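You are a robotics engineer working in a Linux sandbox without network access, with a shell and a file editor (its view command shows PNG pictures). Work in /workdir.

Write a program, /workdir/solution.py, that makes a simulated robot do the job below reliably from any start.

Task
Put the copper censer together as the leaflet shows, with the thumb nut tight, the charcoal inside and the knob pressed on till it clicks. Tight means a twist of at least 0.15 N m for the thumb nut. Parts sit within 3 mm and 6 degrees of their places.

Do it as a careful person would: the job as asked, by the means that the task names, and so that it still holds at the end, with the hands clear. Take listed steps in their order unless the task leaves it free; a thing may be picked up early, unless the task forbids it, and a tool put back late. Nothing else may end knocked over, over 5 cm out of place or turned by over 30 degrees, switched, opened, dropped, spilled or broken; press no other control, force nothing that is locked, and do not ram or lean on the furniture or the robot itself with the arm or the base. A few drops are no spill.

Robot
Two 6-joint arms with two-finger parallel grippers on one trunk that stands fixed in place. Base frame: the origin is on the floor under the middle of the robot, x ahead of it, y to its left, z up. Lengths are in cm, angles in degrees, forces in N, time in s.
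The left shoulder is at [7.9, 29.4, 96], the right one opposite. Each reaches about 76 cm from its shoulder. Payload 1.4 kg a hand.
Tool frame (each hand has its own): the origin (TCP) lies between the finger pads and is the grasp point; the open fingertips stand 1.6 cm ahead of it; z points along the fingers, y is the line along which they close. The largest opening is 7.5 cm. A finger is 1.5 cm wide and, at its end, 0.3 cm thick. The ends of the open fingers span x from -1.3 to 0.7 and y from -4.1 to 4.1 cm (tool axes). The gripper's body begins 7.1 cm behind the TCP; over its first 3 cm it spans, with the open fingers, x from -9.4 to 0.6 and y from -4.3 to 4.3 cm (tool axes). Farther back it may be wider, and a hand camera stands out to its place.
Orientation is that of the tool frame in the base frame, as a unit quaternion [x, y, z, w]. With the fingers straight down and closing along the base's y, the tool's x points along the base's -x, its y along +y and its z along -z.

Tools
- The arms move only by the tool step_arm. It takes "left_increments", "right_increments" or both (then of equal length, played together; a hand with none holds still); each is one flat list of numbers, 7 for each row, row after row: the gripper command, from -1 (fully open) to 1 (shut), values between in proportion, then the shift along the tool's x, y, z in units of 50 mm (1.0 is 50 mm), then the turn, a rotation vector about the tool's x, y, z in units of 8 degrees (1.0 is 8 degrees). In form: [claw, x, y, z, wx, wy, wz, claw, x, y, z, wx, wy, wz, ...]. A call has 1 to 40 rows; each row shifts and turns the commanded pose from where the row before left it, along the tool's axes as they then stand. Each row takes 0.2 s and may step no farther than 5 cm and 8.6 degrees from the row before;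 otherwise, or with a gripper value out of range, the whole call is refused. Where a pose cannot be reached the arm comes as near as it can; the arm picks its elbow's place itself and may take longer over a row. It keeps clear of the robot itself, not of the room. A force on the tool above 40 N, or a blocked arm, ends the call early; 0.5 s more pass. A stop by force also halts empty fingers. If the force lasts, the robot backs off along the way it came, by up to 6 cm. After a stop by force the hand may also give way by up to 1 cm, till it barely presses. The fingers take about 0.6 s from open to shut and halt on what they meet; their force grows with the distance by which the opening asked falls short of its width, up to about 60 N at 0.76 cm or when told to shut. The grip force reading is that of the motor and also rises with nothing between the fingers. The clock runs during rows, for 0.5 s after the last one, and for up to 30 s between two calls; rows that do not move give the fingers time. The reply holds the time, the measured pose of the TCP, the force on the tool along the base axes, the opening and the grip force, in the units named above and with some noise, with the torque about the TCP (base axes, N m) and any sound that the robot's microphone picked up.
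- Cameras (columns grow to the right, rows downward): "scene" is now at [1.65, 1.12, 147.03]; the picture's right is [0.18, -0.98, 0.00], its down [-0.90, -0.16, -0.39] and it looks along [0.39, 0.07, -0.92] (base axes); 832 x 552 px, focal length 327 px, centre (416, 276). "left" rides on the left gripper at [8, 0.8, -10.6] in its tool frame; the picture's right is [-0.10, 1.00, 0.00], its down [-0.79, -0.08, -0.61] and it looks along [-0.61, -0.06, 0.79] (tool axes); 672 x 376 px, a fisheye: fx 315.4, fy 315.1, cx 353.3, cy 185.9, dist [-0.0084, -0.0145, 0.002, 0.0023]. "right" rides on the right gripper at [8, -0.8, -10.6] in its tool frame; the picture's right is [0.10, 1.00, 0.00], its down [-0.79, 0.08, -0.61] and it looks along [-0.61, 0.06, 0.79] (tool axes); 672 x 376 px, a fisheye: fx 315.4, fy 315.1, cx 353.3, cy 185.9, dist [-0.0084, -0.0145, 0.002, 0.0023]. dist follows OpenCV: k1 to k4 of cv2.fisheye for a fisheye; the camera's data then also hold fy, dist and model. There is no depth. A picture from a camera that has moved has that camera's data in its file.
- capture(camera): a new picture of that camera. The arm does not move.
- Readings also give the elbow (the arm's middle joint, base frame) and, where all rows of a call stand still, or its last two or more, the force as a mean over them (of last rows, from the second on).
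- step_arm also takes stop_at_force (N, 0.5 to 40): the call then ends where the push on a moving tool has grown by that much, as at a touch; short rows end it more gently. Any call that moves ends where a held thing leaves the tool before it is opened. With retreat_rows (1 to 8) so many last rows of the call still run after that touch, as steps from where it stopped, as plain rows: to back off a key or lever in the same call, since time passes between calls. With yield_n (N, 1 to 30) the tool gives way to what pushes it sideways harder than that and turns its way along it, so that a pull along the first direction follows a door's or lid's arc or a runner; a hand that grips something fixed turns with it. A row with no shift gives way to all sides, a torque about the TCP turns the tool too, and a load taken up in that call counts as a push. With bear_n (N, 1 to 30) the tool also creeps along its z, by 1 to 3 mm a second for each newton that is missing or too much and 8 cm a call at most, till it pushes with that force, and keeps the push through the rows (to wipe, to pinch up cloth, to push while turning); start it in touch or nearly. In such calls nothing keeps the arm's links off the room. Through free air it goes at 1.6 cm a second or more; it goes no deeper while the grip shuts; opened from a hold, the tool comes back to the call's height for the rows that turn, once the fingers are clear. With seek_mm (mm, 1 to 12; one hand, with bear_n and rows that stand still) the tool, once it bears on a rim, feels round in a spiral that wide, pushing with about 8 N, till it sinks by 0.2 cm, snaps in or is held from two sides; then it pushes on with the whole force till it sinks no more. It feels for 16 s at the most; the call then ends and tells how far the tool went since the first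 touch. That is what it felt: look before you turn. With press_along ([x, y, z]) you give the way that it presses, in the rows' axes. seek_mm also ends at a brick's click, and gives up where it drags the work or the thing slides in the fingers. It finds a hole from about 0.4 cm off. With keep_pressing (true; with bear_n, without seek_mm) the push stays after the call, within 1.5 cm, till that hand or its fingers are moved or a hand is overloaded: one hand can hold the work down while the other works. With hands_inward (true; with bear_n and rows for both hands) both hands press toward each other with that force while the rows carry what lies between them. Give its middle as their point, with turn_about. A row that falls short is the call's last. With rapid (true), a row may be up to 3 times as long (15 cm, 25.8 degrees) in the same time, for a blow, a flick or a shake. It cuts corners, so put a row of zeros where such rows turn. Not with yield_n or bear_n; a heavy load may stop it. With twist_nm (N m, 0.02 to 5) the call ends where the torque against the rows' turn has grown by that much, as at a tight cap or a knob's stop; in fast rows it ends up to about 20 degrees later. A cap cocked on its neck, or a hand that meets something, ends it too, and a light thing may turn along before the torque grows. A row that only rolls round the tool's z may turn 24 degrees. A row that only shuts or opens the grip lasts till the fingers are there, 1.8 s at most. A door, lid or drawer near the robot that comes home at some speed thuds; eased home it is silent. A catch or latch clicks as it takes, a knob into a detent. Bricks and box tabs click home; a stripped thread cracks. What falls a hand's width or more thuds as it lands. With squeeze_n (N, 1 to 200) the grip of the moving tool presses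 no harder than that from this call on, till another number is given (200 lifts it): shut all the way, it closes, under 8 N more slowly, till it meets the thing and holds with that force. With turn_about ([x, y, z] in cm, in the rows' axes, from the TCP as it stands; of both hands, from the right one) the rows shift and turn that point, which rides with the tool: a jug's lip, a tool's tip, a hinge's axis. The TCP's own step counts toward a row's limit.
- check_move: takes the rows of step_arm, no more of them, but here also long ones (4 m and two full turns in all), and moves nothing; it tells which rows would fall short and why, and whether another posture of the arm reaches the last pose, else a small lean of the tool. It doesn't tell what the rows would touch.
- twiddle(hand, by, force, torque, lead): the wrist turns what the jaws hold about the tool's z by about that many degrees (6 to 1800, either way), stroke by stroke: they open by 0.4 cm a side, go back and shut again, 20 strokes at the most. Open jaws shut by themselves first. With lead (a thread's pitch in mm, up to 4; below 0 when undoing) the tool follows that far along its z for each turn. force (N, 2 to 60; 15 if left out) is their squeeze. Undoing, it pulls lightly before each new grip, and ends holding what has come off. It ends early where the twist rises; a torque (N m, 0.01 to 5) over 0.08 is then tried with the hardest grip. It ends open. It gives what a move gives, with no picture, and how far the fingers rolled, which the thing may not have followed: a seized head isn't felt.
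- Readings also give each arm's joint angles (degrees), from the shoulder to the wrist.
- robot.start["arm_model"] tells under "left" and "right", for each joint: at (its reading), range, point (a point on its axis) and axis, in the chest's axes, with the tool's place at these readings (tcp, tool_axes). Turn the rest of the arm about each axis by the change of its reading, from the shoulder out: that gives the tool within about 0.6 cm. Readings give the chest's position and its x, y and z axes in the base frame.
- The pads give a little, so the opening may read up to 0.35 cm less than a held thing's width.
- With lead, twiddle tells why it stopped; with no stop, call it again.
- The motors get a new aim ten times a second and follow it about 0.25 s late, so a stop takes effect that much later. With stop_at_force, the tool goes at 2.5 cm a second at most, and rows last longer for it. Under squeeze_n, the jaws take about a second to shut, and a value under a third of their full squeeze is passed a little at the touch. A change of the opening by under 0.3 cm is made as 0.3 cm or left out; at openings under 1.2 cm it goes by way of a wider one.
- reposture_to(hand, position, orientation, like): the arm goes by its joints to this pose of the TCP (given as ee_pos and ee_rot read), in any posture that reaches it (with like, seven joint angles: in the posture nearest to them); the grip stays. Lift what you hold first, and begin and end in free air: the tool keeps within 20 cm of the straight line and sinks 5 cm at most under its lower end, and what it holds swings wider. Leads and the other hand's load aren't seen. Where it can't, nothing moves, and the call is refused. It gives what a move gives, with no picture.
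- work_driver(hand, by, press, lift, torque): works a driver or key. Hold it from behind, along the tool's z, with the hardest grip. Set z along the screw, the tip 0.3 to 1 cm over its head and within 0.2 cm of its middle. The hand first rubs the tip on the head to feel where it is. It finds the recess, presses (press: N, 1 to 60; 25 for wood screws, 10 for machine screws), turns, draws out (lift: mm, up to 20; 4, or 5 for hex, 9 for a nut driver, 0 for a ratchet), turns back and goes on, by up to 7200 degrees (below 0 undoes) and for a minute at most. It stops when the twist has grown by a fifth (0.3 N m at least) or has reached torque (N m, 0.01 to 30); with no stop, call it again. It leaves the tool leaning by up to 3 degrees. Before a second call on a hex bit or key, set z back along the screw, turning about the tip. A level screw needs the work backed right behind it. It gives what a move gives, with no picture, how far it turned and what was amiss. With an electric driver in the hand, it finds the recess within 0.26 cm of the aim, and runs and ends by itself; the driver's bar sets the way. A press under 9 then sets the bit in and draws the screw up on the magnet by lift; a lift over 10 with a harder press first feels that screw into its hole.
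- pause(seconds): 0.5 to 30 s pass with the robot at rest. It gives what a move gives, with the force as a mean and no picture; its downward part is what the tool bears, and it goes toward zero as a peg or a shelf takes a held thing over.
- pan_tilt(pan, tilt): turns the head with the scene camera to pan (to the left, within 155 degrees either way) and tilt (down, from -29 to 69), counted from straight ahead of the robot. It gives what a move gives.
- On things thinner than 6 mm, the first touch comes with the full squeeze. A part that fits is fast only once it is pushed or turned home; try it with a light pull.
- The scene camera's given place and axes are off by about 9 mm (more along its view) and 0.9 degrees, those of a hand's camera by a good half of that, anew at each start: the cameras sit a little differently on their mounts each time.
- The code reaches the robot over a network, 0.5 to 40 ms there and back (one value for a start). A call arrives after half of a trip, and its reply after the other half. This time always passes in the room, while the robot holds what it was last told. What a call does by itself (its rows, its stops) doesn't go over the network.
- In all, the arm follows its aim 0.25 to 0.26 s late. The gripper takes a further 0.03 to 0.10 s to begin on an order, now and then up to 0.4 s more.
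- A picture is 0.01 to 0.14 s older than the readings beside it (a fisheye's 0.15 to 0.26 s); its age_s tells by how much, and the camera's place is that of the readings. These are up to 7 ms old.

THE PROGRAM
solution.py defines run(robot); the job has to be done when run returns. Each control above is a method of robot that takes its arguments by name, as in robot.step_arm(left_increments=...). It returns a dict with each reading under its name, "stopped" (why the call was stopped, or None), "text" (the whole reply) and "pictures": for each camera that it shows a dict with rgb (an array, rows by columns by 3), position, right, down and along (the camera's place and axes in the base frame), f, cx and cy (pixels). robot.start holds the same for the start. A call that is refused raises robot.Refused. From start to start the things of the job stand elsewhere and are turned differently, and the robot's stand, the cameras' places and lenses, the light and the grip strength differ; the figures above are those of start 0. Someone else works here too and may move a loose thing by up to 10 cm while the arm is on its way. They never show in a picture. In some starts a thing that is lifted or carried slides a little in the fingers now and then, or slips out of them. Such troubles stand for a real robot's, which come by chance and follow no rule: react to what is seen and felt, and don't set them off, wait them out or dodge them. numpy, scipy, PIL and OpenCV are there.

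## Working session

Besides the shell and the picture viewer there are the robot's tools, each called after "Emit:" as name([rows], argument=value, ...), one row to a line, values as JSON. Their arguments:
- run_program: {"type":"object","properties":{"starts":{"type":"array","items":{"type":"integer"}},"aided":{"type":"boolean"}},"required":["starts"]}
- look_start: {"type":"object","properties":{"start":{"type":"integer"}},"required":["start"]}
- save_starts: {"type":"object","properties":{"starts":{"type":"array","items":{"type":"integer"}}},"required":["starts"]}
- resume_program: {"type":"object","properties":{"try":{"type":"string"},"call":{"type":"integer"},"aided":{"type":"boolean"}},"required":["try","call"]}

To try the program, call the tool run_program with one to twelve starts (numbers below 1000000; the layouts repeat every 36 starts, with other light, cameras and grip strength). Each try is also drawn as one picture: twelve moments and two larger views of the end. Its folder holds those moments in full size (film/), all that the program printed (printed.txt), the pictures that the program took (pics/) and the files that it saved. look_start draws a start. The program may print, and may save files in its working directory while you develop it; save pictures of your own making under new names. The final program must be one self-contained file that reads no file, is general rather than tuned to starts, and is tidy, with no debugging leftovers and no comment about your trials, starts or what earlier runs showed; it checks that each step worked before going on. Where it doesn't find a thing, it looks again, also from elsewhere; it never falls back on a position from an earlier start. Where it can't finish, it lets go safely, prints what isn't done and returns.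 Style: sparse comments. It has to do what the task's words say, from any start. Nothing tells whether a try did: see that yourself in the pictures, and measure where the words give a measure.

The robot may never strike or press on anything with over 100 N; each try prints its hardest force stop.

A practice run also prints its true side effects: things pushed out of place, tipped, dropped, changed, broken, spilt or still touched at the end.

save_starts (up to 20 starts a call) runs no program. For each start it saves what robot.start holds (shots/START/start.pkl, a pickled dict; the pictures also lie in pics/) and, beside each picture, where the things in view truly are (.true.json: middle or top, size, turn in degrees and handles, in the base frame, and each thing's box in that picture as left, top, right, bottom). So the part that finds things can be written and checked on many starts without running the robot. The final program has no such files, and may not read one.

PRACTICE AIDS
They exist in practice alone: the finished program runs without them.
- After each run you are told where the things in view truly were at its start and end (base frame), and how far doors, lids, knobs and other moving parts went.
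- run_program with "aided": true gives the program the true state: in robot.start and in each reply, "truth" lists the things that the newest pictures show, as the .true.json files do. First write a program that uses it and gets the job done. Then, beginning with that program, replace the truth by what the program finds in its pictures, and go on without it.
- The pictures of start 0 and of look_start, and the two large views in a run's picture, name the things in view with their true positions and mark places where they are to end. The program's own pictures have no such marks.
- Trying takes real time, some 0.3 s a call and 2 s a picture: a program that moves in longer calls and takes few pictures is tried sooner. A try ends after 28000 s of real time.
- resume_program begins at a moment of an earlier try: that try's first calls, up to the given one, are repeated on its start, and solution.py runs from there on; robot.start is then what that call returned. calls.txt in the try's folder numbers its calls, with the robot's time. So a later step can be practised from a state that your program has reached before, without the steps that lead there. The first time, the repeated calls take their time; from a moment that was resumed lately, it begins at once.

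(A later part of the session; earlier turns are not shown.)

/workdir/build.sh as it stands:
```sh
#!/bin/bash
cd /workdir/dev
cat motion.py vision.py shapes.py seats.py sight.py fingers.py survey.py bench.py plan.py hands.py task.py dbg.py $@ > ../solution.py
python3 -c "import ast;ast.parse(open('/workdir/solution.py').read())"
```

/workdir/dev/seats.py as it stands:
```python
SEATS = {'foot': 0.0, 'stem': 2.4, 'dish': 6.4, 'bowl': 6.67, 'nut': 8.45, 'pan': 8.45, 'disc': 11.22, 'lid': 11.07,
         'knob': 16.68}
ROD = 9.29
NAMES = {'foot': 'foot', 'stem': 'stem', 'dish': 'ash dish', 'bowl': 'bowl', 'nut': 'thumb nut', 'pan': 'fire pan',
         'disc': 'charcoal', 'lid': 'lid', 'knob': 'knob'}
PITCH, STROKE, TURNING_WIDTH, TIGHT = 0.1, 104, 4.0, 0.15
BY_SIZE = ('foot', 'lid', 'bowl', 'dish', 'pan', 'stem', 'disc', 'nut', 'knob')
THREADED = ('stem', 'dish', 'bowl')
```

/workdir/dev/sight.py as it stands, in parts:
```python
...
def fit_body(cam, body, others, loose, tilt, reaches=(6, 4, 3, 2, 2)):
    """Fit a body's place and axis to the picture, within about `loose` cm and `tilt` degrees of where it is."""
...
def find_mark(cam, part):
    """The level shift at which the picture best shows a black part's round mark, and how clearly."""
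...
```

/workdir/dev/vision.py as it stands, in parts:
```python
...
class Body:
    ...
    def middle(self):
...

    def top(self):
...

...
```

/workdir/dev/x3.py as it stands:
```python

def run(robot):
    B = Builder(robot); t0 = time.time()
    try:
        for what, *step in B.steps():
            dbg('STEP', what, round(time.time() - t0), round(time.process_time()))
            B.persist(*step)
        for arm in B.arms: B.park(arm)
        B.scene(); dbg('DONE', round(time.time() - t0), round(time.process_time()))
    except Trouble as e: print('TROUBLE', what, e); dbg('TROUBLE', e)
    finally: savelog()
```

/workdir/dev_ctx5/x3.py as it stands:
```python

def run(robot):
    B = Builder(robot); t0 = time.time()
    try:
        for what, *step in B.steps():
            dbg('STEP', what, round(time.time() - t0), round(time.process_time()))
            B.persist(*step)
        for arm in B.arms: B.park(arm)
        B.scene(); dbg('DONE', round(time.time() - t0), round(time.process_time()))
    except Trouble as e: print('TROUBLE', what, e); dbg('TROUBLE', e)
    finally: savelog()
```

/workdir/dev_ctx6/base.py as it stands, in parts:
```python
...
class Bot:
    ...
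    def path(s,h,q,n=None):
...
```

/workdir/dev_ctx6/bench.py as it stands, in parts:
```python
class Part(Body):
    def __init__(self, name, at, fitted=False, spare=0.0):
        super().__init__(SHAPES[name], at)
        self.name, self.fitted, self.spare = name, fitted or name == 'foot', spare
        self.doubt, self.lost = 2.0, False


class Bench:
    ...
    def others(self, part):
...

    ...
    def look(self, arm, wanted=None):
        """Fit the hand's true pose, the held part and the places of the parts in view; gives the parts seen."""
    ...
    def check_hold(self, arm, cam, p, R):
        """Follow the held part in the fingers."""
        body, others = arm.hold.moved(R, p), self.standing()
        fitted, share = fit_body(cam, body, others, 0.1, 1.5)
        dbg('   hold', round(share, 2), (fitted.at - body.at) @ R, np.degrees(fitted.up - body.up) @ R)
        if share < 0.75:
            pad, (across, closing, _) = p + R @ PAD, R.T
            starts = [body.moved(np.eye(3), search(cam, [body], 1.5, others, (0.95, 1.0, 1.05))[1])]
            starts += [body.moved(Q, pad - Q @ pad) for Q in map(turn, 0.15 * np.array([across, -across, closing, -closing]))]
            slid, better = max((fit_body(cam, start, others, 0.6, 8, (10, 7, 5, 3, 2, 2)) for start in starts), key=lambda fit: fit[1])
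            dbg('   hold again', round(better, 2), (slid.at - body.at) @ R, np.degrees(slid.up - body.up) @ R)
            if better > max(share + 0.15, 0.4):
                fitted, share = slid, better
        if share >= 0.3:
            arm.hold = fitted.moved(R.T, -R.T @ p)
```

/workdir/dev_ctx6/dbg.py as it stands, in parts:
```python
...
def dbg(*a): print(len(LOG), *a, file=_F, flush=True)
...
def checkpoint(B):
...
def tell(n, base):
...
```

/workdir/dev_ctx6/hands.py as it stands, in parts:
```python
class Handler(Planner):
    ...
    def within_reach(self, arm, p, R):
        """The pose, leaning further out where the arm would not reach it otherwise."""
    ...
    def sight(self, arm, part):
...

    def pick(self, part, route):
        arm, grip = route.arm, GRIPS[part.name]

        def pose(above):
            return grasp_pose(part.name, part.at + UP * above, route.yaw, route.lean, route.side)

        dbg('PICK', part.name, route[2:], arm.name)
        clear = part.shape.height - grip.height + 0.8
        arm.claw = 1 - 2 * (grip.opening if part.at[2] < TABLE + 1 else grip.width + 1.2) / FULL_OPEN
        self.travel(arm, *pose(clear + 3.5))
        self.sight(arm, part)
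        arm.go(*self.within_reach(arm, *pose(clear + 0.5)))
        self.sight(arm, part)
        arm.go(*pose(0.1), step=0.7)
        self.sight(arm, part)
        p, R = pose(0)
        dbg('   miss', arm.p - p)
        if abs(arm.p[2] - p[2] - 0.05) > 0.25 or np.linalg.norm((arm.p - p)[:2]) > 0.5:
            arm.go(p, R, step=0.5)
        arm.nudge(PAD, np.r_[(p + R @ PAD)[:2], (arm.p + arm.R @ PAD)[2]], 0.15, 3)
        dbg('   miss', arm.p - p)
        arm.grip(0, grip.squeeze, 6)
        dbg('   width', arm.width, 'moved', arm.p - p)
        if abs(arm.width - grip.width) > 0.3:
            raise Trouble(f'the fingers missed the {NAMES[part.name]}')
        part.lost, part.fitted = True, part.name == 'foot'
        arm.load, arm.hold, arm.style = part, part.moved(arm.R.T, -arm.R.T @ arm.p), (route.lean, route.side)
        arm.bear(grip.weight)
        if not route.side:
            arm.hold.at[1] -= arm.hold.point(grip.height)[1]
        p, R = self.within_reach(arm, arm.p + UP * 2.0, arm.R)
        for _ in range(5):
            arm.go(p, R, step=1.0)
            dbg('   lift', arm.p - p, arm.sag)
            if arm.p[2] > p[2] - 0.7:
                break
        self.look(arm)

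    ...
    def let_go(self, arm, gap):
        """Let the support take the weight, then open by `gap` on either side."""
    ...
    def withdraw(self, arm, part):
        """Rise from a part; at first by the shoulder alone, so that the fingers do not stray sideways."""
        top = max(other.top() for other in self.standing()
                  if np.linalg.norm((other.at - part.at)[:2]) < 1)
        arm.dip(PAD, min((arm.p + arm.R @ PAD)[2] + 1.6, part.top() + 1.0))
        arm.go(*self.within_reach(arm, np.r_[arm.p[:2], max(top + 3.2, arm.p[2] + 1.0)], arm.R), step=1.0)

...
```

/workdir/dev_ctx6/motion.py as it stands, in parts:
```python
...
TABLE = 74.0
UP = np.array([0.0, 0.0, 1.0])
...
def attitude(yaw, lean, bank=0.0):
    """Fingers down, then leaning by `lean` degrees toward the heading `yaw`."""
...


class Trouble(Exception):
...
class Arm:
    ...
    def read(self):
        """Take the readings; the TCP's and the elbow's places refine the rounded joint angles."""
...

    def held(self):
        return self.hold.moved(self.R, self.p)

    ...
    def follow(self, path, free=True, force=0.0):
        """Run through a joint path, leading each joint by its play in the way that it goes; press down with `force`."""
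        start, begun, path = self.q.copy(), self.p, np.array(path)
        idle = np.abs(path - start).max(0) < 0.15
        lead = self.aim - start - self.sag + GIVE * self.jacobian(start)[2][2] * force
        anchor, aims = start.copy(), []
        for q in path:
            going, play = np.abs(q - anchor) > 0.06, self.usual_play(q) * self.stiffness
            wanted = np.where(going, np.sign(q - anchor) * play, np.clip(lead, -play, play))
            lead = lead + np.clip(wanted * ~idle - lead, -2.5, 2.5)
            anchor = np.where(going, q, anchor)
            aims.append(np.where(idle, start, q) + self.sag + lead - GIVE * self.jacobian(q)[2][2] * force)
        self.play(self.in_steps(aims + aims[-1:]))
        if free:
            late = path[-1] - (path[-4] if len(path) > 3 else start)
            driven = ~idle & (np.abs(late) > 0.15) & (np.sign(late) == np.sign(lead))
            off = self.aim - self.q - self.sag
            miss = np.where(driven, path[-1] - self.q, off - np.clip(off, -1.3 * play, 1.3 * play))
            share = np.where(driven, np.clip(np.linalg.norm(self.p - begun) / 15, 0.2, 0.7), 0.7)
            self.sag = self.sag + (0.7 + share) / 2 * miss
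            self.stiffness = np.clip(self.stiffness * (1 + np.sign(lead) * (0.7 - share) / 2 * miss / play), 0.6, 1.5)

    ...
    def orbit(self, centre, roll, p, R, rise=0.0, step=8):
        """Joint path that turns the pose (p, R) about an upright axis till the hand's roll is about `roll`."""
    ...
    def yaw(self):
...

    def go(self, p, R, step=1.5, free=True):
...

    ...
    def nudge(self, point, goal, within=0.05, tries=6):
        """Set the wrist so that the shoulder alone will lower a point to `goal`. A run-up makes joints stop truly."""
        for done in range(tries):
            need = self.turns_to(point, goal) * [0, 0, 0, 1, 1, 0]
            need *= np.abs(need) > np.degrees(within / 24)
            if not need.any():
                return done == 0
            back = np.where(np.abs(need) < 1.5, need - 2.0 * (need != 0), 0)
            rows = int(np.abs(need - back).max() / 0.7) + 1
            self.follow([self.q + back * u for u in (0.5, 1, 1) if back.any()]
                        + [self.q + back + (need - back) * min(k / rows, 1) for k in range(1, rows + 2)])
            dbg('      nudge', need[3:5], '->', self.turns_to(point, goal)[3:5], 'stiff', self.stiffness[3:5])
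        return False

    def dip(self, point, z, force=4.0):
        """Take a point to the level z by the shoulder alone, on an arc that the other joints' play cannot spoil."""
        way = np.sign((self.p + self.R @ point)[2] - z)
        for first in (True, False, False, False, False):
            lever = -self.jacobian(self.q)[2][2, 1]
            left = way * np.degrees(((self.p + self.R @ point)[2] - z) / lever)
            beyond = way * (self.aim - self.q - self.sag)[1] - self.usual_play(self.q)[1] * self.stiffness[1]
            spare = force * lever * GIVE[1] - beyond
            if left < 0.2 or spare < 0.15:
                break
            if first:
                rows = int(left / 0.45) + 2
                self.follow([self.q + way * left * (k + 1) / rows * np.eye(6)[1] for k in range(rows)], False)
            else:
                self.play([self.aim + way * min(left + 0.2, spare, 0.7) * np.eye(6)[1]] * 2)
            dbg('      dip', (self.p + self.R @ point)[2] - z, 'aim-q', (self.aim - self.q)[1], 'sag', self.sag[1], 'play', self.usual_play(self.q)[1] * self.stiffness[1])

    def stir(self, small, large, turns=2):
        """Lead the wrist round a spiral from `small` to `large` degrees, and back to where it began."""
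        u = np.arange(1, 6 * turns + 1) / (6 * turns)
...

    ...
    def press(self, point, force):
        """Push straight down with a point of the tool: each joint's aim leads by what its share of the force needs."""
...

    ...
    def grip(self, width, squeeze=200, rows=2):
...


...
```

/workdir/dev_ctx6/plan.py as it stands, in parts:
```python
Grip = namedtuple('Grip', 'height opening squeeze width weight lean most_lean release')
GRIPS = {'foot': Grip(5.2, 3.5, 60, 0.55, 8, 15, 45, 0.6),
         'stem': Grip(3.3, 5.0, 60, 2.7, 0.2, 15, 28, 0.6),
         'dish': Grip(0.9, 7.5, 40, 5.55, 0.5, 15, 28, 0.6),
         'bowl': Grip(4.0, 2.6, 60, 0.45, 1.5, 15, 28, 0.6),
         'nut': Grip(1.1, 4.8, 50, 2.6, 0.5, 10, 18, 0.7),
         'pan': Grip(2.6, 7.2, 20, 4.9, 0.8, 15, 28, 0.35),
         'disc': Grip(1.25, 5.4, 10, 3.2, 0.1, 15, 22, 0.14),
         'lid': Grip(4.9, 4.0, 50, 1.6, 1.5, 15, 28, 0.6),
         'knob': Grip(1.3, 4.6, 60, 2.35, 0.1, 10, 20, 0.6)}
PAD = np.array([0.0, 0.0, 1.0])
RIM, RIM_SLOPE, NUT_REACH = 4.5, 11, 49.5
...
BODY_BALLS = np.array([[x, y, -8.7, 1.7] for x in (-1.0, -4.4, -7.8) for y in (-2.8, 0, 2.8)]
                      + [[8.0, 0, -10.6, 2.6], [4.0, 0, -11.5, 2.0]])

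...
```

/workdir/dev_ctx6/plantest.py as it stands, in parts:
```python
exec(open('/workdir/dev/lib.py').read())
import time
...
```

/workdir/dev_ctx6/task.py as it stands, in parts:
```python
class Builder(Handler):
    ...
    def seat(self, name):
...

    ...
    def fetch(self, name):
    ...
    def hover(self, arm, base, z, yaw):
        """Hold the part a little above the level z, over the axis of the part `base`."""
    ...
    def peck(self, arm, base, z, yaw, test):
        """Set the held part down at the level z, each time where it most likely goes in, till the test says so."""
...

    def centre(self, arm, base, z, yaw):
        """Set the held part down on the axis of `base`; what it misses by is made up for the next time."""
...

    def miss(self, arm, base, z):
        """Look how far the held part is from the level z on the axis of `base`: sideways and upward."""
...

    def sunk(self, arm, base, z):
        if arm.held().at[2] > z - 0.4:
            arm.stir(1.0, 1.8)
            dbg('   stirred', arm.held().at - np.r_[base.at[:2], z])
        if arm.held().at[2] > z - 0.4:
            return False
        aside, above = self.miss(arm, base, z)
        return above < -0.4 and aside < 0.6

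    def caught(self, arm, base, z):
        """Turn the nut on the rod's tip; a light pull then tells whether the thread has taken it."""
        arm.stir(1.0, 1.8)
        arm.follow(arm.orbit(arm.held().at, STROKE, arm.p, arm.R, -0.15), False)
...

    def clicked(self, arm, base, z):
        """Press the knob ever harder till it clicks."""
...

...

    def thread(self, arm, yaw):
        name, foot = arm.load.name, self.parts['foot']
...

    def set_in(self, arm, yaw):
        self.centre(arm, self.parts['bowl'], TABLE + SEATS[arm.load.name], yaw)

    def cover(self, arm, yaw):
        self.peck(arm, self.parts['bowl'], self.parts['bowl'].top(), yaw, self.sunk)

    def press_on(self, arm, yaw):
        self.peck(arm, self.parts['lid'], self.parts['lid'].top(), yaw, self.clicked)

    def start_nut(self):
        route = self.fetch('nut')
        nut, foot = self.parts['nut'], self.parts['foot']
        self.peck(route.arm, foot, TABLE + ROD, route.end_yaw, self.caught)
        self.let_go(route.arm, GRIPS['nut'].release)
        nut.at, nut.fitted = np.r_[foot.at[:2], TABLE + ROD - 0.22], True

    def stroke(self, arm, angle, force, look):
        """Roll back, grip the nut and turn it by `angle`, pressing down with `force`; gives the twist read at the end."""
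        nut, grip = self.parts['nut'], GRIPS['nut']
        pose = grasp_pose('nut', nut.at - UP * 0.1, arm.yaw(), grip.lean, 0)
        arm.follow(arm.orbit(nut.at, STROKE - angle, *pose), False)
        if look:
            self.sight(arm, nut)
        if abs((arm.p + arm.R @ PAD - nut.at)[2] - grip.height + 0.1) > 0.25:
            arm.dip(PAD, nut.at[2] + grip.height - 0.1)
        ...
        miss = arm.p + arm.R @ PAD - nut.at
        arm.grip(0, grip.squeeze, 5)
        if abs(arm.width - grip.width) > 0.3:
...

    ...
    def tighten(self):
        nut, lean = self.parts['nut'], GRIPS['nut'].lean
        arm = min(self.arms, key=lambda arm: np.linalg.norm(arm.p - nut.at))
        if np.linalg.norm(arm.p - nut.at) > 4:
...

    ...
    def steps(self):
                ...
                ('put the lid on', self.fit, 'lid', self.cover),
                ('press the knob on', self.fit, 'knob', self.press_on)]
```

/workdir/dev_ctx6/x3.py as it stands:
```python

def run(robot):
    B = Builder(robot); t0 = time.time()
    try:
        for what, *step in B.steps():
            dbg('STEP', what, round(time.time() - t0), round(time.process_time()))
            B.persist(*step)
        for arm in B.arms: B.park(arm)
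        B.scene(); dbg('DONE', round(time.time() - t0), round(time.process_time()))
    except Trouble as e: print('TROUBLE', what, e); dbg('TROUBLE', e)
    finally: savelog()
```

```bash
cd /workdir && cat > dev/ed.py <<'E'
def sub(f,a,b):
    f='/workdir/dev/'+f+'.py'; s=open(f).read(); assert s.count(a)==1,(f,s.count(a),a); open(f,'w').write(s.replace(a,b))
def between(f,a,b,new):
    f='/workdir/dev/'+f+'.py'; s=open(f).read(); assert s.count(a)==1,(f,a); i=s.index(a); j=s.index(b,i+1) if b else len(s); open(f,'w').write(s[:i]+new+s[j:])
E
python3 - <<'E'
exec(open('/workdir/dev/ed.py').read())
sub('motion',"""            miss = np.where(driven, path[-1] - self.q, off - np.clip(off, -1.3 * play, 1.3 * play))
""","""            slid = idle & (np.abs(self.q - start) > 0.3)
            miss = np.where(driven, path[-1] - self.q, off - np.clip(off, -1.3 * play, 1.3 * play) * ~slid)
""")
sub('motion',"""    def held(self):
""","""    def spot(self, point):
        \"\"\"Where a point that is given in tool axes stands.\"\"\"
        return self.p + self.R @ point

    def held(self):
""")
sub('motion',"way = np.sign((self.p + self.R @ point)[2] - z)","way = np.sign(self.spot(point)[2] - z)")
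sub('motion',"np.degrees(((self.p + self.R @ point)[2] - z) / lever)","np.degrees((self.spot(point)[2] - z) / lever)")
sub('motion',"""    def stir(self""","""    def place(self, point, goal, within, level):
        \"\"\"Bring a point to `goal` in free air, to `within` sideways and to `level` in height.\"\"\"
        for _ in range(3):
            if abs(self.spot(point)[2] - goal[2]) > level:
                self.nudge(point, goal, 2 * within, 1)
                self.dip(point, goal[2])
        self.nudge(point, np.r_[goal[:2], self.spot(point)[2]], within, 3)

    def stir(self""")
sub('motion',"""                return done == 0
""","""                return
""")
sub('motion',"for done in range(tries):","for _ in range(tries):")
sub('motion',"""self.stiffness[3:5])
        return False
""","""self.stiffness[3:5])
""")
sub('hands',"""        if abs(arm.p[2] - p[2] - 0.05) > 0.25 or np.linalg.norm((arm.p - p)[:2]) > 0.5:
            arm.go(p, R, step=0.5)
        arm.nudge(PAD, np.r_[(p + R @ PAD)[:2], (arm.p + arm.R @ PAD)[2]], 0.15, 3)
""","""        if np.linalg.norm((arm.p - p)[:2]) > 0.7:
            arm.go(p, R, step=0.5)
        arm.place(PAD, p + R @ PAD, 0.15, 0.22)
""")
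sub('hands',"min((arm.p + arm.R @ PAD)[2] + 1.6","min(arm.spot(PAD)[2] + 1.6")
sub('plan',"[[8.0, 0, -10.6, 2.6], [4.0, 0, -11.5, 2.0]]","[[8.8, 0, -11.6, 3.2], [4.0, 0, -11.5, 2.0]]")
sub('plan',"'disc': Grip(1.25, 5.4, 10, 3.2, 0.1, 15, 22, 0.14)","'disc': Grip(1.3, 5.4, 10, 3.2, 0.1, 15, 22, 0.4)")
sub('plan',"0.8, 15, 28, 0.35)","0.8, 15, 28, 0.45)")
sub('plan',"PAD = np.array([0.0, 0.0, 1.0])","PAD, TIP = np.array([[0.0, 0.0, 1.0], [0.7, 0.0, 1.6]])")
sub('bench',"self.doubt, self.lost = 2.0, False\n\n","self.doubt, self.lost, self.stray = 2.0, False, np.zeros(2)\n\n")

between('task',"    def centre(self","    def miss(self","")
between('task',"    def sunk(self","    def caught(self",'''    def sunk(self, arm, base, z):
        """Tell whether the held part has gone in below the level z; a stir helps it off a chamfer."""
        depth = DEPTHS.get(arm.load.name, 0.4)
        if arm.held().at[2] > z - 0.4:
            arm.stir(1.0, 1.8)
            dbg('   stirred', arm.held().at - np.r_[base.at[:2], z])
        if arm.held().at[2] > z - depth:
            return False
        aside, above = self.miss(arm, base, z)
        return above < -depth and aside < (0.6 if above < -0.4 else 0.25)

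''')
sub('seats',"ROD = 9.29\n","ROD = 9.29\nDEPTHS = {'lid': 0.22, 'knob': 0.35}\n")
between('task',"    def clicked(self","    def thread(self",'''    def offset_seen(self, arm, part):
        """How far a part on the censer is from its place and how much it tilts; None where the picture is unclear."""
        self.sight(arm, part)
        if part.shape.mark:
            shift, contrast = find_mark(arm.view, part)
            dbg('   mark', shift, contrast)
            return (shift, 0.0) if contrast > 0.6 else None
        seen, share = fit_body(arm.view, part, self.others(part), 0.3, 4)
        dbg('   share', share)
        return (seen.at - part.at, np.degrees(np.linalg.norm(seen.up[:2]))) if share > 0.35 else None

    def sits(self, arm, part):
        """Look at a part on the censer, if need be also from lower down, and tell whether it is in its place."""
        part.at, views = self.seat(part.name), []
        for again in (False, True):
            if again:
                back = attitude(arm.yaw(), 0)[:, 0]
                arm.go(*self.within_reach(arm, arm.p + 3 * back + 0.5 * UP, attitude(arm.yaw(), max(arm.style[0] + 5, 28))))
            view = self.offset_seen(arm, part)
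            dbg('   SITS', part.name, view, tell(part.name, 'bowl' if SEATS[part.name] > 8 else 'foot'))
            if view:
                views.append(view)
                shift, tilt = (np.mean(v, 0) for v in zip(*views))
                miss = max(np.linalg.norm(shift), np.linalg.norm((part.at + shift - self.support(part).at)[:2]))
                if part.name in THREADED or miss < SLACK[part.name] and tilt < 4.5:
                    part.at = part.at + shift * bool(part.shape.mark)
                    return True
        if not views:
            part.fitted, part.lost = False, True
            raise Trouble(f'the {NAMES[part.name]} is not on the censer')
        part.at = part.at + shift
        return False

    def support(self, part):
        return self.parts[SUPPORTS.get(part.name, 'foot')]

    def release(self, arm):
        part = arm.load
        part.at[2], part.fitted = TABLE + SEATS[part.name], True
        self.let_go(arm, GRIPS[part.name].release)
        self.withdraw(arm, part)

    def fit(self, name, insert):
        """Fetch a part, put it on and let go; it is gripped anew for as long as it does not sit right."""
        part, route = self.parts[name], self.fetch(name)
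        for _ in range(4):
            insert(route.arm, route.end_yaw)
            meant = route.arm.held().at - self.seat(name)
            self.release(route.arm)
            if self.sits(route.arm, part):
                checkpoint(self)
                return
            part.stray = np.clip(0.6 * (part.at - self.seat(name) - meant)[:2], -0.2, 0.2)
            self.pick(part, route._replace(yaw=route.end_yaw))
        raise Trouble(f'the {NAMES[name]} does not sit right')

''')
sub('seats',"THREADED = ","SUPPORTS = {'pan': 'bowl', 'disc': 'pan', 'lid': 'bowl', 'knob': 'lid'}\nSLACK = {'pan': 0.17, 'disc': 0.2, 'lid': 0.22, 'knob': 0.25}\nTHREADED = ")
between('task',"    def set_in(self","    def cover(self",'''    def set_in(self, arm, yaw):
        """Bring the pan or the charcoal to just over its seat; pressing it down would drag it aside."""
        part, bowl = arm.load, self.parts['bowl']
        z, offset = TABLE + SEATS[part.name], np.zeros(2)
        self.hover(arm, bowl, z, yaw)
        for attempt in range(12):
            goal = (self.support(part).at - bowl.at)[:2] / 2 - part.stray
            gap = max(0.25, PAN_RIM + 0.15 - arm.spot(TIP)[2] + arm.held().at[2])
            arm.nudge(arm.hold.at, np.r_[bowl.at[:2] + goal + offset, z + gap], 0.05, 4)
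            arm.dip(arm.hold.at, z + gap, 2.5)
            self.sight(arm, bowl)
            miss = arm.held().middle()[:2] - bowl.at[:2] - goal
            above = arm.held().at[2] - z - gap
            dbg('   SET', offset, '->', miss, 'gap', round(gap, 2), round(above, 2), tell(part.name, 'bowl'))
            if -0.15 - (gap == 0.25) < above < 0.35 and np.linalg.norm(miss) < 0.08 + 0.012 * attempt:
                return
            offset = np.clip(offset - 0.4 * miss, -0.3, 0.3)
            if above < 0.7:
                arm.dip(arm.hold.at, z + 1.2)
        raise Trouble(f'the {NAMES[part.name]} does not come to the middle')

''')
sub('seats',"ROD = 9.29\n","ROD, PAN_RIM = 9.29, 0.5\n")
between('task',"    def press_on(self","    def start_nut(self",'''    def clicked(self):
        return 'snap' in self.link.heard or 'click' in self.link.heard

    def press_home(self, arm):
        """Press the held knob ever harder till it clicks."""
        for force in (10, 16, 16, 22):
            if not self.clicked():
                arm.press(arm.hold.at, force)
                dbg('   press', force, arm.held().at - self.seat('knob'))
            if not self.clicked() and force == 16:
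                arm.stir(0.6, 1.2)
        arm.press(arm.hold.at, 10)
        arm.press(arm.hold.at, 1)

    def fit_knob(self):
        """Put the knob on the lid's peg and press; till it clicks, it is gripped anew, which sets it straight."""
        knob, lid = self.parts['knob'], self.parts['lid']
        if knob.fitted and self.clicked():
            return
        route = self.fetch('knob')
        arm, self.link.heard = route.arm, ''
        self.peck(arm, lid, lid.top(), route.end_yaw, self.sunk)
        for _ in range(4):
            self.press_home(arm)
            self.release(arm)
            straight = self.sits(arm, knob)
            if self.clicked():
                dbg('KNOB', straight)
                return
            self.grasp(knob, route._replace(yaw=route.end_yaw))
        raise Trouble('the knob does not click')

''')
sub('task',"self.fit, 'knob', self.press_on)]","self.fit_knob)]")
sub('task',"""        arm.follow(arm.orbit(nut.at, STROKE - angle, *pose), False)
""","""        arm.follow(arm.orbit(nut.at, STROKE - angle, *pose))
""")
between('task',"        if abs((arm.p + arm.R @ PAD - nut.at)[2]","        arm.grip(0, grip.squeeze, 5)",'''        arm.place(PAD, nut.at + UP * (grip.height - 0.1), 0.25, 0.25)
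        miss = arm.spot(PAD) - nut.at
''')
between('task',"        arm = min(self.arms, key=lambda arm: np.linalg.norm(arm.p - nut.at))","            arm.claw = ",'''        far = {arm: np.linalg.norm(nut.at[:2] - arm.base) for arm in self.arms}
        arm = min(self.arms, key=lambda arm: np.linalg.norm(arm.p - nut.at))
        if np.linalg.norm(arm.p - nut.at) < 4 and far[arm] > max(45, min(far.values()) + 1.5):
            self.withdraw(arm, nut)
        if np.linalg.norm(arm.p - nut.at) > 3:
            arm = min(far, key=far.get)
''')
sub('hands',"    def pick(self, part, route):\n","    def grasp(self, part, route):\n")
sub('hands',"""        p, R = self.within_reach(arm, arm.p + UP * 2.0, arm.R)
""","""
    def pick(self, part, route):
        arm = route.arm
        self.grasp(part, route)
        p, R = self.within_reach(arm, arm.p + UP * 2.0, arm.R)
""")
sub('bench',"if better > max(share + 0.15, 0.4):","if better > max(share + 0.1, 0.4):")
E
./build.sh x3.py && timeout 570 python3 dev/plantest.py | cut -c1-200
```

```text
0 fr33 [45.  7.] d45 c226 [knob l10] [foot l15] stem l15 dish l15 bowl l15 nut l18/-25 pan r23 disc l15 lid r27 knob l10 11s
1 fr34? [40.  2.] d44 c169 [foot l15] stem l15 dish l15/12 bowl l15 nut r10 pan r15 disc r22 lid r23 knob l10 7s
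2 fr33 [39. -2.] d43 c203 [foot r15] [knob r14/12] stem l15 dish l15 bowl l15 nut l10 pan r15 disc r15 lid r15 knob r10 18s
3 fr27 [34. -6.] d36 c185 [foot l15] stem l15 dish l15 bowl r15 nut l10 pan r15/60 disc r15 lid r15/-12 knob l20/12 3s
4 fr34 [41.  3.] d44 c220 [disc r15] [foot l23] stem l15 dish r23 bowl l15 nut r14 pan l15 disc r15 lid r15 knob l10 11s
5 fr34? [40. -6.] d42 c193 [nut l10] [foot r19] stem l15 dish l15 bowl l15 nut l14 pan r15 disc r15 lid r15 knob r10 13s
6 fr37? [ 43. -10.] d42 c213 [foot r15] stem l27 dish l23 bowl l27 nut r18 pan r15/-25 disc r15 lid r15 knob r10 5s
7 fr44? [ 50. -13.] d47 c583 [lid r27] [foot r15] stem r15 dish l15>r15 bowl l35>r19 nut l10>r10 pan r43/-25>r15 disc r19/40 lid r27 knob l14>r14 30s
8 fr30 [38. -2.] d42 c204 [pan l15] [foot r19] stem l15 dish l15 bowl l15 nut r10 pan l15 disc r15/-12 lid r15 knob r10 7s
9 fr25 [50. 21.] d45 c202 [foot l15] stem l15 dish l15 bowl l15 nut l10 pan l23 disc l15 lid r15>l15 knob l10 12s
10 fr41? [ 46. -14.] d43 c307 stem r15 dish l15>r19 bowl l23>r27 nut r10 pan r15 disc r15 lid r35/-12>r15 knob r14 15s
11 fr38? [44. -7.] d44 c350 [knob r10] [foot l19] [pan r15] stem r15 dish l19 bowl l23 nut r10 pan r15 disc r22/40 lid r31>r15 knob r10 15s
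12 fr34 [40.  5.] d42 c166 [foot l23] stem l15 dish l15 bowl l23 nut l10 pan r15 disc r15 lid r15 knob l10 8s
13 fr33 [39. 10.] d39 c281 [foot l15] stem l15/-12 dish l15/-25 bowl l15 nut l10 pan r19 disc l35/-40>l15 lid r23 knob l14 25s
14 fr34 [40. -2.] d44 c264 [dish l15] [foot l15] stem l15 dish l15 bowl l15 nut r14 pan r28/12 disc r15/-25 lid r15 knob l14 11s
15 fr32? [38. -2.] d43 c173 [foot l19] stem l15 dish l15 bowl l15 nut l14 pan r15 disc r15 lid r28 knob l10 4s
16 fr37? [43. -8.] d43 c281 [pan r15] [foot r27] stem r15 dish l19 bowl l23 nut r14 pan r15 disc r15 lid r27 knob l14>r10 11s
17 fr26 [41. -1.] d46 c177 [foot r19] stem l15 dish l15/-12 bowl l15/-12 nut l10 pan r15 disc r15 lid r15 knob l14 7s
18 fr32? [46.  5.] d48 c221 [foot l15] stem l15 dish l15/12 bowl l15 nut r10>l10 pan r23 disc l15 lid r27 knob l14 8s
19 fr31 [39.  2.] d44 c174 [foot r15] stem r15 dish l15 bowl l15 nut l18/-25 pan r15 disc r15 lid r15 knob l14 9s
20 fr35? [41.  4.] d44 c237 [bowl l15] [foot l15] stem r15 dish l15 bowl l15 nut r10/-85 pan r15 disc r15/-12 lid r15 knob l10 15s
21 fr35? [ 48. -12.] d46 c212 stem r28 dish r15 bowl r27 nut r18/-12 pan r15 disc r15 lid r15 knob l18>r14 6s
22 fr28 [ 44. -12.] d42 c200 [foot r15] stem r23 dish l28 bowl r15 nut r10/-12 pan r15/12 disc r15/-40 lid r15 knob r10 14s
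23 fr36? [42.  4.] d44 c166 [foot l15] stem l15 dish l15 bowl l15 nut l10 pan r15 disc r15/-40 lid r19 knob l10 5s
24 fr41? [47. -5.] d48 c388 [foot r15] stem r15 dish l23 bowl l27 nut l38>r14 pan r15 disc r35>r15 lid r19 knob l10>r18 12s
25 fr26 [32. -3.] d37 c185 [foot l15] stem l15/-40 dish r15 bowl l15 nut l10 pan l15/25 disc r15 lid l15 knob l10 13s
26 fr39? [45. -4.] d47 c279 [knob r10] [foot r15] stem r15 dish l19 bowl l27 nut r30>r10 pan r15 disc r15 lid r23 knob r14 11s
27 fr31? [43. 36.] d37 c208 [foot l15] stem l15 dish l15 bowl l15 nut l10 pan l15 disc l15/25 lid r23>l15 knob l10 9s
28 fr40? [46.  3.] d48 c295 stem l15 dish l15/-12 bowl l19 nut l10 pan l39/-12>l15 disc r19 lid r23 knob l30>l18 22s
29 fr39? [45. -5.] d46 c295 [foot r15] stem l43/-12>r15 dish l19 bowl l19 nut r10 pan r23 disc r15/25 lid r15 knob r18 16s
30 fr32? [38. 10.] d38 c247 [dish r23] [foot r19] stem l15 dish r15 bowl l23 nut l10 pan r15 disc r19 lid r19 knob l14/40 17s
31 fr44? [50. 12.] d47 c575 [foot l15] stem l15 dish l15 bowl l31>l15 nut r10>l14 pan r15>l15 disc r15>l15 lid r43>l23 knob l46/40>l14 13s
32 fr33? [39. -2.] d43 c158 [foot r15] stem l15 dish l15 bowl l19 nut r10 pan r15 disc r15 lid r15 knob l14 3s
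33 fr39? [45. -7.] d45 c439 [lid r15] [foot l19] stem l31>r15 dish l23 bowl l27 nut l22>r10 pan r15 disc r31/40>r15 lid r15 knob l10>r14 27s
34 fr39? [ 44. -10.] d43 c244 stem l27 dish l27 bowl l31>r27 nut r14 pan r15 disc r15 lid r15 knob r10/-12 8s
35 fr29 [38.  2.] d42 c165 [foot l15] stem l15/-40 dish l15 bowl l15 nut l10 pan r15 disc r15 lid r15 knob l10 4s
```

```bash
cd /workdir && python3 - <<'E'
exec(open('/workdir/dev/ed.py').read())
sub('task',"""            straight = self.sits(arm, knob)
            if self.clicked():
                dbg('KNOB', straight)
                return
""","""            if self.clicked():
                self.look(arm); dbg('KNOB', tell('knob', 'lid'))
                return
            self.sits(arm, knob)
""")
E
./build.sh x3.py
```

```text
(no output)
```

Emit:
run_program(starts=[152,156,159,162,163,165,166,167,168,170,171,172], aided=true)

```text
start 152: the program ran to its end; ended at 943 s after 514 calls; force stops 0; side effects: none; picture: runs/032_start152/film.png
truly, at the start (base frame, cm): onyx censer foot middle [51.3, -1.2, 78.7], turned -175.0 degrees; turned stem middle [30.9, -11.2, 76.0], turned -48.0 degrees; brass ash dish middle [33.9, 10.5, 74.6], turned -70.0 degrees; copper bowl middle [50.9, 16.7, 76.5], turned -59.0 degrees; iron fire pan middle [38.1, -0.5, 75.6], turned 131.0 degrees; charcoal disc middle [32.0, -32.1, 74.6], turned 46.0 degrees; pierced lid middle [44.7, -26.1, 77.2], turned 169.0 degrees; thumb nut middle [32.3, -20.2, 74.7], turned 64.0 degrees; wooden knob middle [46.5, -16.9, 75.2], turned -45.0 degrees; leaflet middle [69.5, -5.9, 87.3], turned -90.0 degrees
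truly, at the end (base frame, cm): onyx censer foot middle [36.1, -1.2, 78.7], turned -36.0 degrees; turned stem middle [36.1, -1.1, 78.4], turned 98.0 degrees; brass ash dish middle [36.2, -1.1, 81.0], turned 48.0 degrees; copper bowl middle [36.2, -1.1, 83.2], turned 38.0 degrees; iron fire pan middle [36.3, -1.0, 84.1], turned 119.0 degrees; charcoal disc middle [36.2, -1.1, 85.8], turned 106.0 degrees; pierced lid middle [36.2, -1.1, 88.3], turned -154.0 degrees; thumb nut middle [36.1, -1.2, 83.2], turned 143.0 degrees; wooden knob middle [36.2, -1.1, 91.9], turned -19.0 degrees

start 156: the program ran to its end; ended at 1208 s after 595 calls; force stops 0; side effects: none; picture: runs/032_start156/film.png
truly, at the start (base frame, cm): onyx censer foot middle [54.4, 3.5, 78.7], turned -171.0 degrees; turned stem middle [55.0, 19.2, 76.0], turned 9.0 degrees; brass ash dish middle [40.0, 19.6, 74.6], turned -54.0 degrees; copper bowl middle [61.3, 30.7, 76.5], turned -152.0 degrees; iron fire pan middle [37.6, -15.2, 75.6], turned 75.0 degrees; charcoal disc middle [42.7, -21.6, 74.6], turned 87.0 degrees; pierced lid middle [54.0, -15.6, 77.2], turned -175.0 degrees; thumb nut middle [35.0, -7.8, 74.7], turned -95.0 degrees; wooden knob middle [51.5, 14.1, 75.2], turned 69.0 degrees; leaflet middle [73.7, 1.0, 87.3], turned -89.0 degrees
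truly, at the end (base frame, cm): onyx censer foot middle [40.6, 6.3, 78.7], turned -75.0 degrees; turned stem middle [40.6, 6.3, 78.4], turned 87.0 degrees; copper bowl middle [40.7, 6.3, 83.2], turned -86.0 degrees; iron fire pan middle [40.7, 6.0, 84.1], turned 96.0 degrees; charcoal disc middle [42.7, -21.6, 74.6], turned 87.0 degrees; pierced lid middle [54.0, -15.6, 77.2], turned -175.0 degrees; thumb nut middle [40.6, 6.3, 83.2], turned -15.0 degrees; wooden knob middle [51.5, 14.1, 75.2], turned 69.0 degrees; leaflet middle [73.7, 1.0, 87.3], turned -89.0 degrees
TROUBLE stand the fire pan in the bowl cannot find the fire pan

start 159: the program ran to its end; ended at 1239 s after 657 calls; force stops 0; side effects: none; picture: runs/032_start159/film.png
truly, at the start (base frame, cm): onyx censer foot middle [50.3, 1.1, 78.7], turned -95.0 degrees; turned stem middle [56.2, 32.4, 76.0], turned 10.0 degrees; brass ash dish middle [35.2, 15.0, 74.6], turned 116.0 degrees; copper bowl middle [47.8, 23.2, 76.5], turned -175.0 degrees; iron fire pan middle [39.8, -27.8, 75.6], turned -38.0 degrees; charcoal disc middle [49.4, -14.7, 74.6], turned -8.0 degrees; pierced lid middle [64.2, -30.5, 77.2], turned -69.0 degrees; thumb nut middle [55.5, 12.9, 74.7], turned 93.0 degrees; wooden knob middle [39.5, 23.3, 75.2], turned 100.0 degrees
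truly, at the end (base frame, cm): onyx censer foot middle [40.6, 3.3, 78.7], turned 14.0 degrees; copper bowl middle [40.7, 3.2, 83.2], turned -94.0 degrees; iron fire pan middle [40.4, 3.0, 84.1], turned 4.0 degrees; charcoal disc middle [40.3, 2.4, 85.8], turned 16.0 degrees; pierced lid middle [64.2, -30.5, 77.2], turned -69.0 degrees; wooden knob middle [39.5, 23.3, 75.2], turned 100.0 degrees; leaflet middle [73.2, 11.5, 87.3], turned -93.0 degrees
TROUBLE lay the charcoal on the pan the charcoal is not where it was

start 162: the program ran to its end; ended at 1089 s after 603 calls; force stops 0; side effects: none; picture: runs/032_start162/film.png
truly, at the start (base frame, cm): onyx censer foot middle [50.5, 9.8, 78.7], turned 6.0 degrees; turned stem middle [50.8, 30.3, 76.0], turned 57.0 degrees; brass ash dish middle [36.8, 5.2, 74.6], turned 91.0 degrees; copper bowl middle [39.8, 28.2, 76.5], turned 172.0 degrees; iron fire pan middle [56.2, -23.2, 75.6], turned -93.0 degrees; charcoal disc middle [34.0, -2.4, 74.6], turned 9.0 degrees; pierced lid middle [50.2, -9.2, 77.2], turned 152.0 degrees; thumb nut middle [38.1, -14.9, 74.7], turned 92.0 degrees; wooden knob middle [36.2, 19.1, 75.2], turned 39.0 degrees; leaflet middle [69.2, 6.0, 87.3], turned -90.0 degrees
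truly, at the end (base frame, cm): onyx censer foot middle [46.5, 7.5, 78.7], turned 132.0 degrees; turned stem middle [46.5, 7.6, 78.4], turned 156.0 degrees; copper bowl middle [46.5, 7.6, 83.2], turned -90.0 degrees; iron fire pan middle [46.5, 7.4, 84.1], turned -59.0 degrees; charcoal disc middle [46.6, 7.6, 85.8], turned 30.0 degrees; pierced lid middle [46.5, 7.7, 88.3], turned 179.0 degrees; wooden knob middle [46.5, 7.7, 91.9], turned 30.0 degrees

start 163: the program ran to its end; ended at 991 s after 543 calls; force stops 0; side effects: none; picture: runs/032_start163/film.png
truly, at the start (base frame, cm): onyx censer foot middle [52.5, -8.2, 78.7], turned 16.0 degrees; turned stem middle [42.1, -10.0, 76.0], turned -168.0 degrees; brass ash dish middle [34.2, 10.2, 74.6], turned 166.0 degrees; copper bowl middle [43.5, 25.8, 76.5], turned -133.0 degrees; iron fire pan middle [42.9, -26.7, 75.6], turned -112.0 degrees; charcoal disc middle [36.1, -35.8, 74.6], turned 44.0 degrees; pierced lid middle [53.2, -26.6, 77.2], turned -1.0 degrees; thumb nut middle [52.6, 2.2, 74.7], turned -75.0 degrees; wooden knob middle [52.8, 7.6, 75.2], turned -164.0 degrees; leaflet middle [71.2, 7.7, 87.3], turned -89.0 degrees
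truly, at the end (base frame, cm): onyx censer foot middle [36.6, -0.8, 78.7], turned -57.0 degrees; copper bowl middle [36.6, -0.8, 83.2], turned 100.0 degrees; iron fire pan middle [36.8, -0.6, 84.1], turned -74.0 degrees; charcoal disc middle [36.7, -0.7, 85.8], turned 99.0 degrees; pierced lid middle [36.7, -0.8, 88.3], turned 38.0 degrees; wooden knob middle [36.7, -0.8, 91.9], turned 177.0 degrees

start 165: the program ran to its end; ended at 1474 s after 829 calls; force stops 0; side effects: none; picture: runs/032_start165/film.png
truly, at the start (base frame, cm): onyx censer foot middle [48.0, -12.1, 78.7], turned -137.0 degrees; turned stem middle [42.6, 15.9, 76.0], turned 96.0 degrees; brass ash dish middle [37.9, 4.5, 74.6], turned 64.0 degrees; copper bowl middle [51.5, 4.1, 76.5], turned -97.0 degrees; iron fire pan middle [39.3, -29.8, 75.6], turned -168.0 degrees; charcoal disc middle [47.6, -44.5, 74.6], turned -174.0 degrees; pierced lid middle [56.4, -28.1, 77.2], turned -89.0 degrees; thumb nut middle [48.0, -26.7, 74.7], turned 25.0 degrees; wooden knob middle [58.4, 14.4, 75.2], turned 101.0 degrees
truly, at the end (base frame, cm): onyx censer foot middle [38.1, -6.2, 78.7], turned -10.0 degrees; copper bowl middle [38.2, -6.3, 83.2], turned 0.0 degrees; iron fire pan middle [38.4, -6.5, 84.1], turned -147.0 degrees; charcoal disc middle [47.6, -44.5, 74.6], turned -174.0 degrees; pierced lid middle [56.4, -28.1, 77.2], turned -89.0 degrees; wooden knob middle [58.4, 14.4, 75.2], turned 101.0 degrees
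TROUBLE stand the fire pan in the bowl the fire pan is not where it was

start 166: the program ran to its end; ended at 1457 s after 838 calls; force stops 0; side effects: none; picture: runs/032_start166/film.png
truly, at the start (base frame, cm): onyx censer foot middle [47.4, -9.1, 78.7], turned -96.0 degrees; turned stem middle [33.3, 18.6, 76.0], turned -122.0 degrees; brass ash dish middle [44.6, 17.2, 74.6], turned -146.0 degrees; copper bowl middle [33.1, -16.6, 76.5], turned -178.0 degrees; iron fire pan middle [31.9, -28.9, 75.6], turned -73.0 degrees; charcoal disc middle [47.5, -36.9, 74.6], turned 13.0 degrees; pierced lid middle [47.5, -26.1, 77.2], turned 130.0 degrees; thumb nut middle [30.4, -39.4, 74.7], turned -81.0 degrees; wooden knob middle [44.5, 1.2, 75.2], turned 176.0 degrees; leaflet middle [66.9, -6.4, 87.3], turned -89.0 degrees
truly, at the end (base frame, cm): onyx censer foot middle [34.9, -2.6, 78.7], turned 54.0 degrees; copper bowl middle [34.9, -2.6, 83.2], turned -28.0 degrees; iron fire pan middle [35.0, -2.6, 84.1], turned -63.0 degrees; charcoal disc middle [35.0, -2.5, 85.8], turned 54.0 degrees; pierced lid middle [35.0, -2.6, 88.3], turned 167.0 degrees; wooden knob middle [35.0, -2.6, 91.9], turned 151.0 degrees

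start 167: the program ran to its end; ended at 1110 s after 641 calls; force stops 0; side effects: none; picture: runs/032_start167/film.png
truly, at the start (base frame, cm): onyx censer foot middle [47.9, 3.9, 78.7], turned 67.0 degrees; turned stem middle [37.2, 35.0, 76.0], turned -50.0 degrees; brass ash dish middle [44.3, 23.8, 74.6], turned 73.0 degrees; copper bowl middle [56.9, 23.9, 76.5], turned 171.0 degrees; iron fire pan middle [42.9, -24.0, 75.6], turned -103.0 degrees; charcoal disc middle [53.6, -22.2, 74.6], turned 130.0 degrees; pierced lid middle [49.3, -12.4, 77.2], turned -87.0 degrees; thumb nut middle [54.6, 15.1, 74.7], turned -96.0 degrees; wooden knob middle [53.4, 34.3, 75.2], turned -144.0 degrees
truly, at the end (base frame, cm): onyx censer foot middle [37.8, 3.4, 78.7], turned -169.0 degrees; copper bowl middle [37.8, 3.4, 83.2], turned -101.0 degrees; iron fire pan middle [37.7, 3.3, 84.1], turned -67.0 degrees; charcoal disc middle [37.8, 3.2, 85.8], turned -154.0 degrees; pierced lid middle [37.8, 3.5, 88.3], turned -61.0 degrees; wooden knob middle [37.8, 3.5, 91.9], turned 170.0 degrees

start 168: the program ran to its end; ended at 3013 s after 1975 calls; force stops 0; side effects: none; picture: runs/032_start168/film.png
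truly, at the start (base frame, cm): onyx censer foot middle [46.5, 0.6, 78.7], turned 80.0 degrees; turned stem middle [53.3, -13.6, 76.0], turned 19.0 degrees; brass ash dish middle [50.9, 25.3, 74.6], turned 166.0 degrees; copper bowl middle [57.0, 13.8, 76.5], turned -87.0 degrees; iron fire pan middle [44.1, -25.4, 75.6], turned -71.0 degrees; charcoal disc middle [67.7, -34.3, 74.6], turned 24.0 degrees; pierced lid middle [59.4, -23.0, 77.2], turned -88.0 degrees; thumb nut middle [60.3, 0.3, 74.7], turned 141.0 degrees; wooden knob middle [43.9, 19.4, 75.2], turned -133.0 degrees
truly, at the end (base frame, cm): onyx censer foot middle [44.5, -2.3, 78.7], turned 17.0 degrees; turned stem middle [44.6, -2.4, 78.4], turned -19.0 degrees; brass ash dish middle [44.6, -2.3, 81.0], turned 85.0 degrees; copper bowl middle [44.6, -2.3, 83.2], turned 5.0 degrees; pierced lid middle [44.6, -2.2, 88.3], turned -64.0 degrees; wooden knob middle [44.6, -2.2, 91.9], turned -161.0 degrees

start 170: the program ran to its end; ended at 1082 s after 628 calls; force stops 0; side effects: none; picture: runs/032_start170/film.png
truly, at the start (base frame, cm): onyx censer foot middle [49.7, -4.4, 78.7], turned -4.0 degrees; turned stem middle [41.3, -15.5, 76.0], turned 49.0 degrees; brass ash dish middle [45.6, 17.8, 74.6], turned 20.0 degrees; copper bowl middle [59.2, 10.2, 76.5], turned -77.0 degrees; iron fire pan middle [50.1, -27.0, 75.6], turned -142.0 degrees; charcoal disc middle [40.6, -24.1, 74.6], turned -65.0 degrees; pierced lid middle [61.2, -26.9, 77.2], turned -94.0 degrees; thumb nut middle [62.8, -13.5, 74.7], turned -72.0 degrees; wooden knob middle [39.9, 0.9, 75.2], turned 81.0 degrees
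truly, at the end (base frame, cm): onyx censer foot middle [42.4, -2.5, 78.7], turned 131.0 degrees; turned stem middle [42.4, -2.5, 78.4], turned -168.0 degrees; brass ash dish middle [42.4, -2.5, 81.0], turned 126.0 degrees; copper bowl middle [42.4, -2.5, 83.2], turned 29.0 degrees; iron fire pan middle [42.4, -2.4, 84.1], turned -110.0 degrees; charcoal disc middle [42.3, -2.5, 85.8], turned -43.0 degrees; pierced lid middle [42.4, -2.4, 88.3], turned -61.0 degrees; thumb nut middle [42.4, -2.5, 83.2], turned 32.0 degrees; wooden knob middle [42.4, -2.4, 91.9], turned 77.0 degrees

start 171: the program ran to its end; ended at 1582 s after 936 calls; force stops 0; side effects: none; picture: runs/032_start171/film.png
truly, at the start (base frame, cm): onyx censer foot middle [54.0, 9.5, 78.7], turned 67.0 degrees; turned stem middle [57.4, 27.8, 76.0], turned -129.0 degrees; brass ash dish middle [54.4, 45.9, 74.6], turned -10.0 degrees; copper bowl middle [35.4, 26.9, 76.5], turned 50.0 degrees; iron fire pan middle [37.3, 3.6, 75.6], turned 130.0 degrees; charcoal disc middle [45.4, -4.4, 74.6], turned 66.0 degrees; pierced lid middle [55.9, -5.2, 77.2], turned 99.0 degrees; thumb nut middle [35.8, 11.7, 74.7], turned 34.0 degrees; wooden knob middle [48.6, 22.9, 75.2], turned 96.0 degrees; leaflet middle [73.3, 21.1, 87.3], turned -90.0 degrees
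truly, at the end (base frame, cm): onyx censer foot middle [45.7, 39.4, 78.7], turned -145.0 degrees; turned stem middle [45.7, 39.5, 78.4], turned -3.0 degrees; brass ash dish middle [45.7, 39.5, 81.0], turned 97.0 degrees; copper bowl middle [45.7, 39.5, 83.2], turned -179.0 degrees; iron fire pan middle [45.6, 39.5, 84.1], turned 180.0 degrees; charcoal disc middle [45.7, 39.5, 85.8], turned 91.0 degrees; pierced lid middle [45.8, 39.5, 88.3], turned 162.0 degrees; wooden knob middle [45.8, 39.5, 91.9], turned 122.0 degrees

start 172: the program ran to its end; ended at 1377 s after 839 calls; force stops 0; side effects: none; picture: runs/032_start172/film.png
truly, at the start (base frame, cm): onyx censer foot middle [45.5, 3.0, 78.7], turned -117.0 degrees; turned stem middle [48.8, 30.7, 76.0], turned -23.0 degrees; brass ash dish middle [47.4, 22.5, 74.6], turned -171.0 degrees; copper bowl middle [58.8, 23.7, 76.5], turned -112.0 degrees; iron fire pan middle [62.2, 1.7, 75.6], turned 126.0 degrees; charcoal disc middle [54.8, -9.6, 74.6], turned 105.0 degrees; pierced lid middle [48.1, -20.8, 77.2], turned -179.0 degrees; thumb nut middle [48.1, 16.2, 74.7], turned -87.0 degrees; wooden knob middle [61.8, 8.7, 75.2], turned -139.0 degrees
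truly, at the end (base frame, cm): onyx censer foot middle [45.7, 0.9, 78.7], turned 1.0 degrees; turned stem middle [45.7, 0.9, 78.4], turned 58.0 degrees; copper bowl middle [45.7, 0.9, 83.2], turned -21.0 degrees; iron fire pan middle [46.0, 0.7, 84.1], turned 132.0 degrees; pierced lid middle [45.8, 0.9, 88.3], turned -154.0 degrees; thumb nut middle [45.7, 0.9, 83.2], turned -30.0 degrees; wooden knob middle [61.8, 8.7, 75.2], turned -139.0 degrees
TROUBLE press the knob on there is no way to bring the knob to the censer
```

```bash
cd /workdir; for d in runs/032*; do echo "== $d"; grep -e STEP -e RETRY -e TROUBLE -e DONE -e '!' $d/dbg.txt | grep -v snap | awk '/STEP/{s=s" "$1; next} {print}END{print "steps at" s}' | cut -c1-130; done
```

```text
== runs/032_start152
28   ! step_arm stopped in row 5 (right hand): the held thing left the tool; the commanded pose is now the measured one {}
28 RETRY the fire pan slipped out of the fingers
514 DONE 999 60
steps at 0 12 95 136 180 231 263 371 404 435 470
== runs/032_start156
448   ! step_arm stopped in row 5 (right hand): the held thing left the tool; the commanded pose is now the measured one {}
448 RETRY the fire pan slipped out of the fingers
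487 RETRY the fire pan is not where it was
507 RETRY the fire pan is not where it was
529 RETRY the fire pan is not where it was
562 RETRY cannot find the fire pan
595 RETRY cannot find the fire pan
595 TROUBLE cannot find the fire pan
steps at 0 11 47 85 149 189 222 327
== runs/032_start159
556 RETRY the charcoal is not on the censer
576 RETRY the charcoal is not where it was
596 RETRY the charcoal is not where it was
616 RETRY the charcoal is not where it was
636 RETRY the charcoal is not where it was
657 RETRY the charcoal is not where it was
657 TROUBLE the charcoal is not where it was
steps at 0 11 42 113 155 198 243 358 492
== runs/032_start162
603 DONE 1168 69
steps at 0 11 45 84 141 178 242 361 407 498 563
== runs/032_start163
543 DONE 1061 61
steps at 0 11 39 79 118 162 196 313 431 464 501
== runs/032_start165
576 RETRY the fire pan does not come to the middle
763 RETRY the fire pan does not come to the middle
766   ! step_arm stopped in row 8 (right hand): the held thing left the tool; the commanded pose is now the measured one {}
766 RETRY the fire pan slipped out of the fingers
798 RETRY cannot find the fire pan
819 RETRY the fire pan is not where it was
829 RETRY the fire pan is not where it was
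829 TROUBLE the fire pan is not where it was
steps at 0 11 39 81 130 177 226 341
== runs/032_start166
510 RETRY the fire pan does not come to the middle
838 DONE 1604 114
steps at 0 11 41 90 144 288 319 418 698 756 794
== runs/032_start167
15 RETRY the foot is not where it was
641 DONE 1155 69
steps at 0 11 22 62 102 145 179 289 507 548 591
== runs/032_start168
497 RETRY the fire pan does not come to the middle
880 RETRY the fire pan does not sit right
1024 RETRY the fire pan does not come to the middle
1332 RETRY the fire pan does not come to the middle
1729 RETRY the charcoal does not come to the middle
1817 RETRY the fingers missed the lid
1975 DONE 3175 206
steps at 0 12 44 86 137 177 238 392 1589 1797 1869
== runs/032_start170
628 DONE 1144 68
steps at 0 12 68 106 145 187 250 357 494 550 589
== runs/032_start171
596 RETRY the fire pan does not sit right
736 RETRY the fingers missed the charcoal
817 RETRY the lid is not where it was
936 DONE 1599 94
steps at 0 11 47 87 137 190 219 327 722 778 872
== runs/032_start172
45 RETRY the stem is not where it was
215 RETRY the thumb nut is not where it was
808 RETRY there is no way to bring the knob to the censer
815 RETRY there is no way to bring the knob to the censer
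821 RETRY there is no way to bring the knob to the censer
827 RETRY there is no way to bring the knob to the censer
833 RETRY there is no way to bring the knob to the censer
839 RETRY there is no way to bring the knob to the censer
839 TROUBLE there is no way to bring the knob to the censer
steps at 0 11 42 102 162 212 255 368 633 773 808
```

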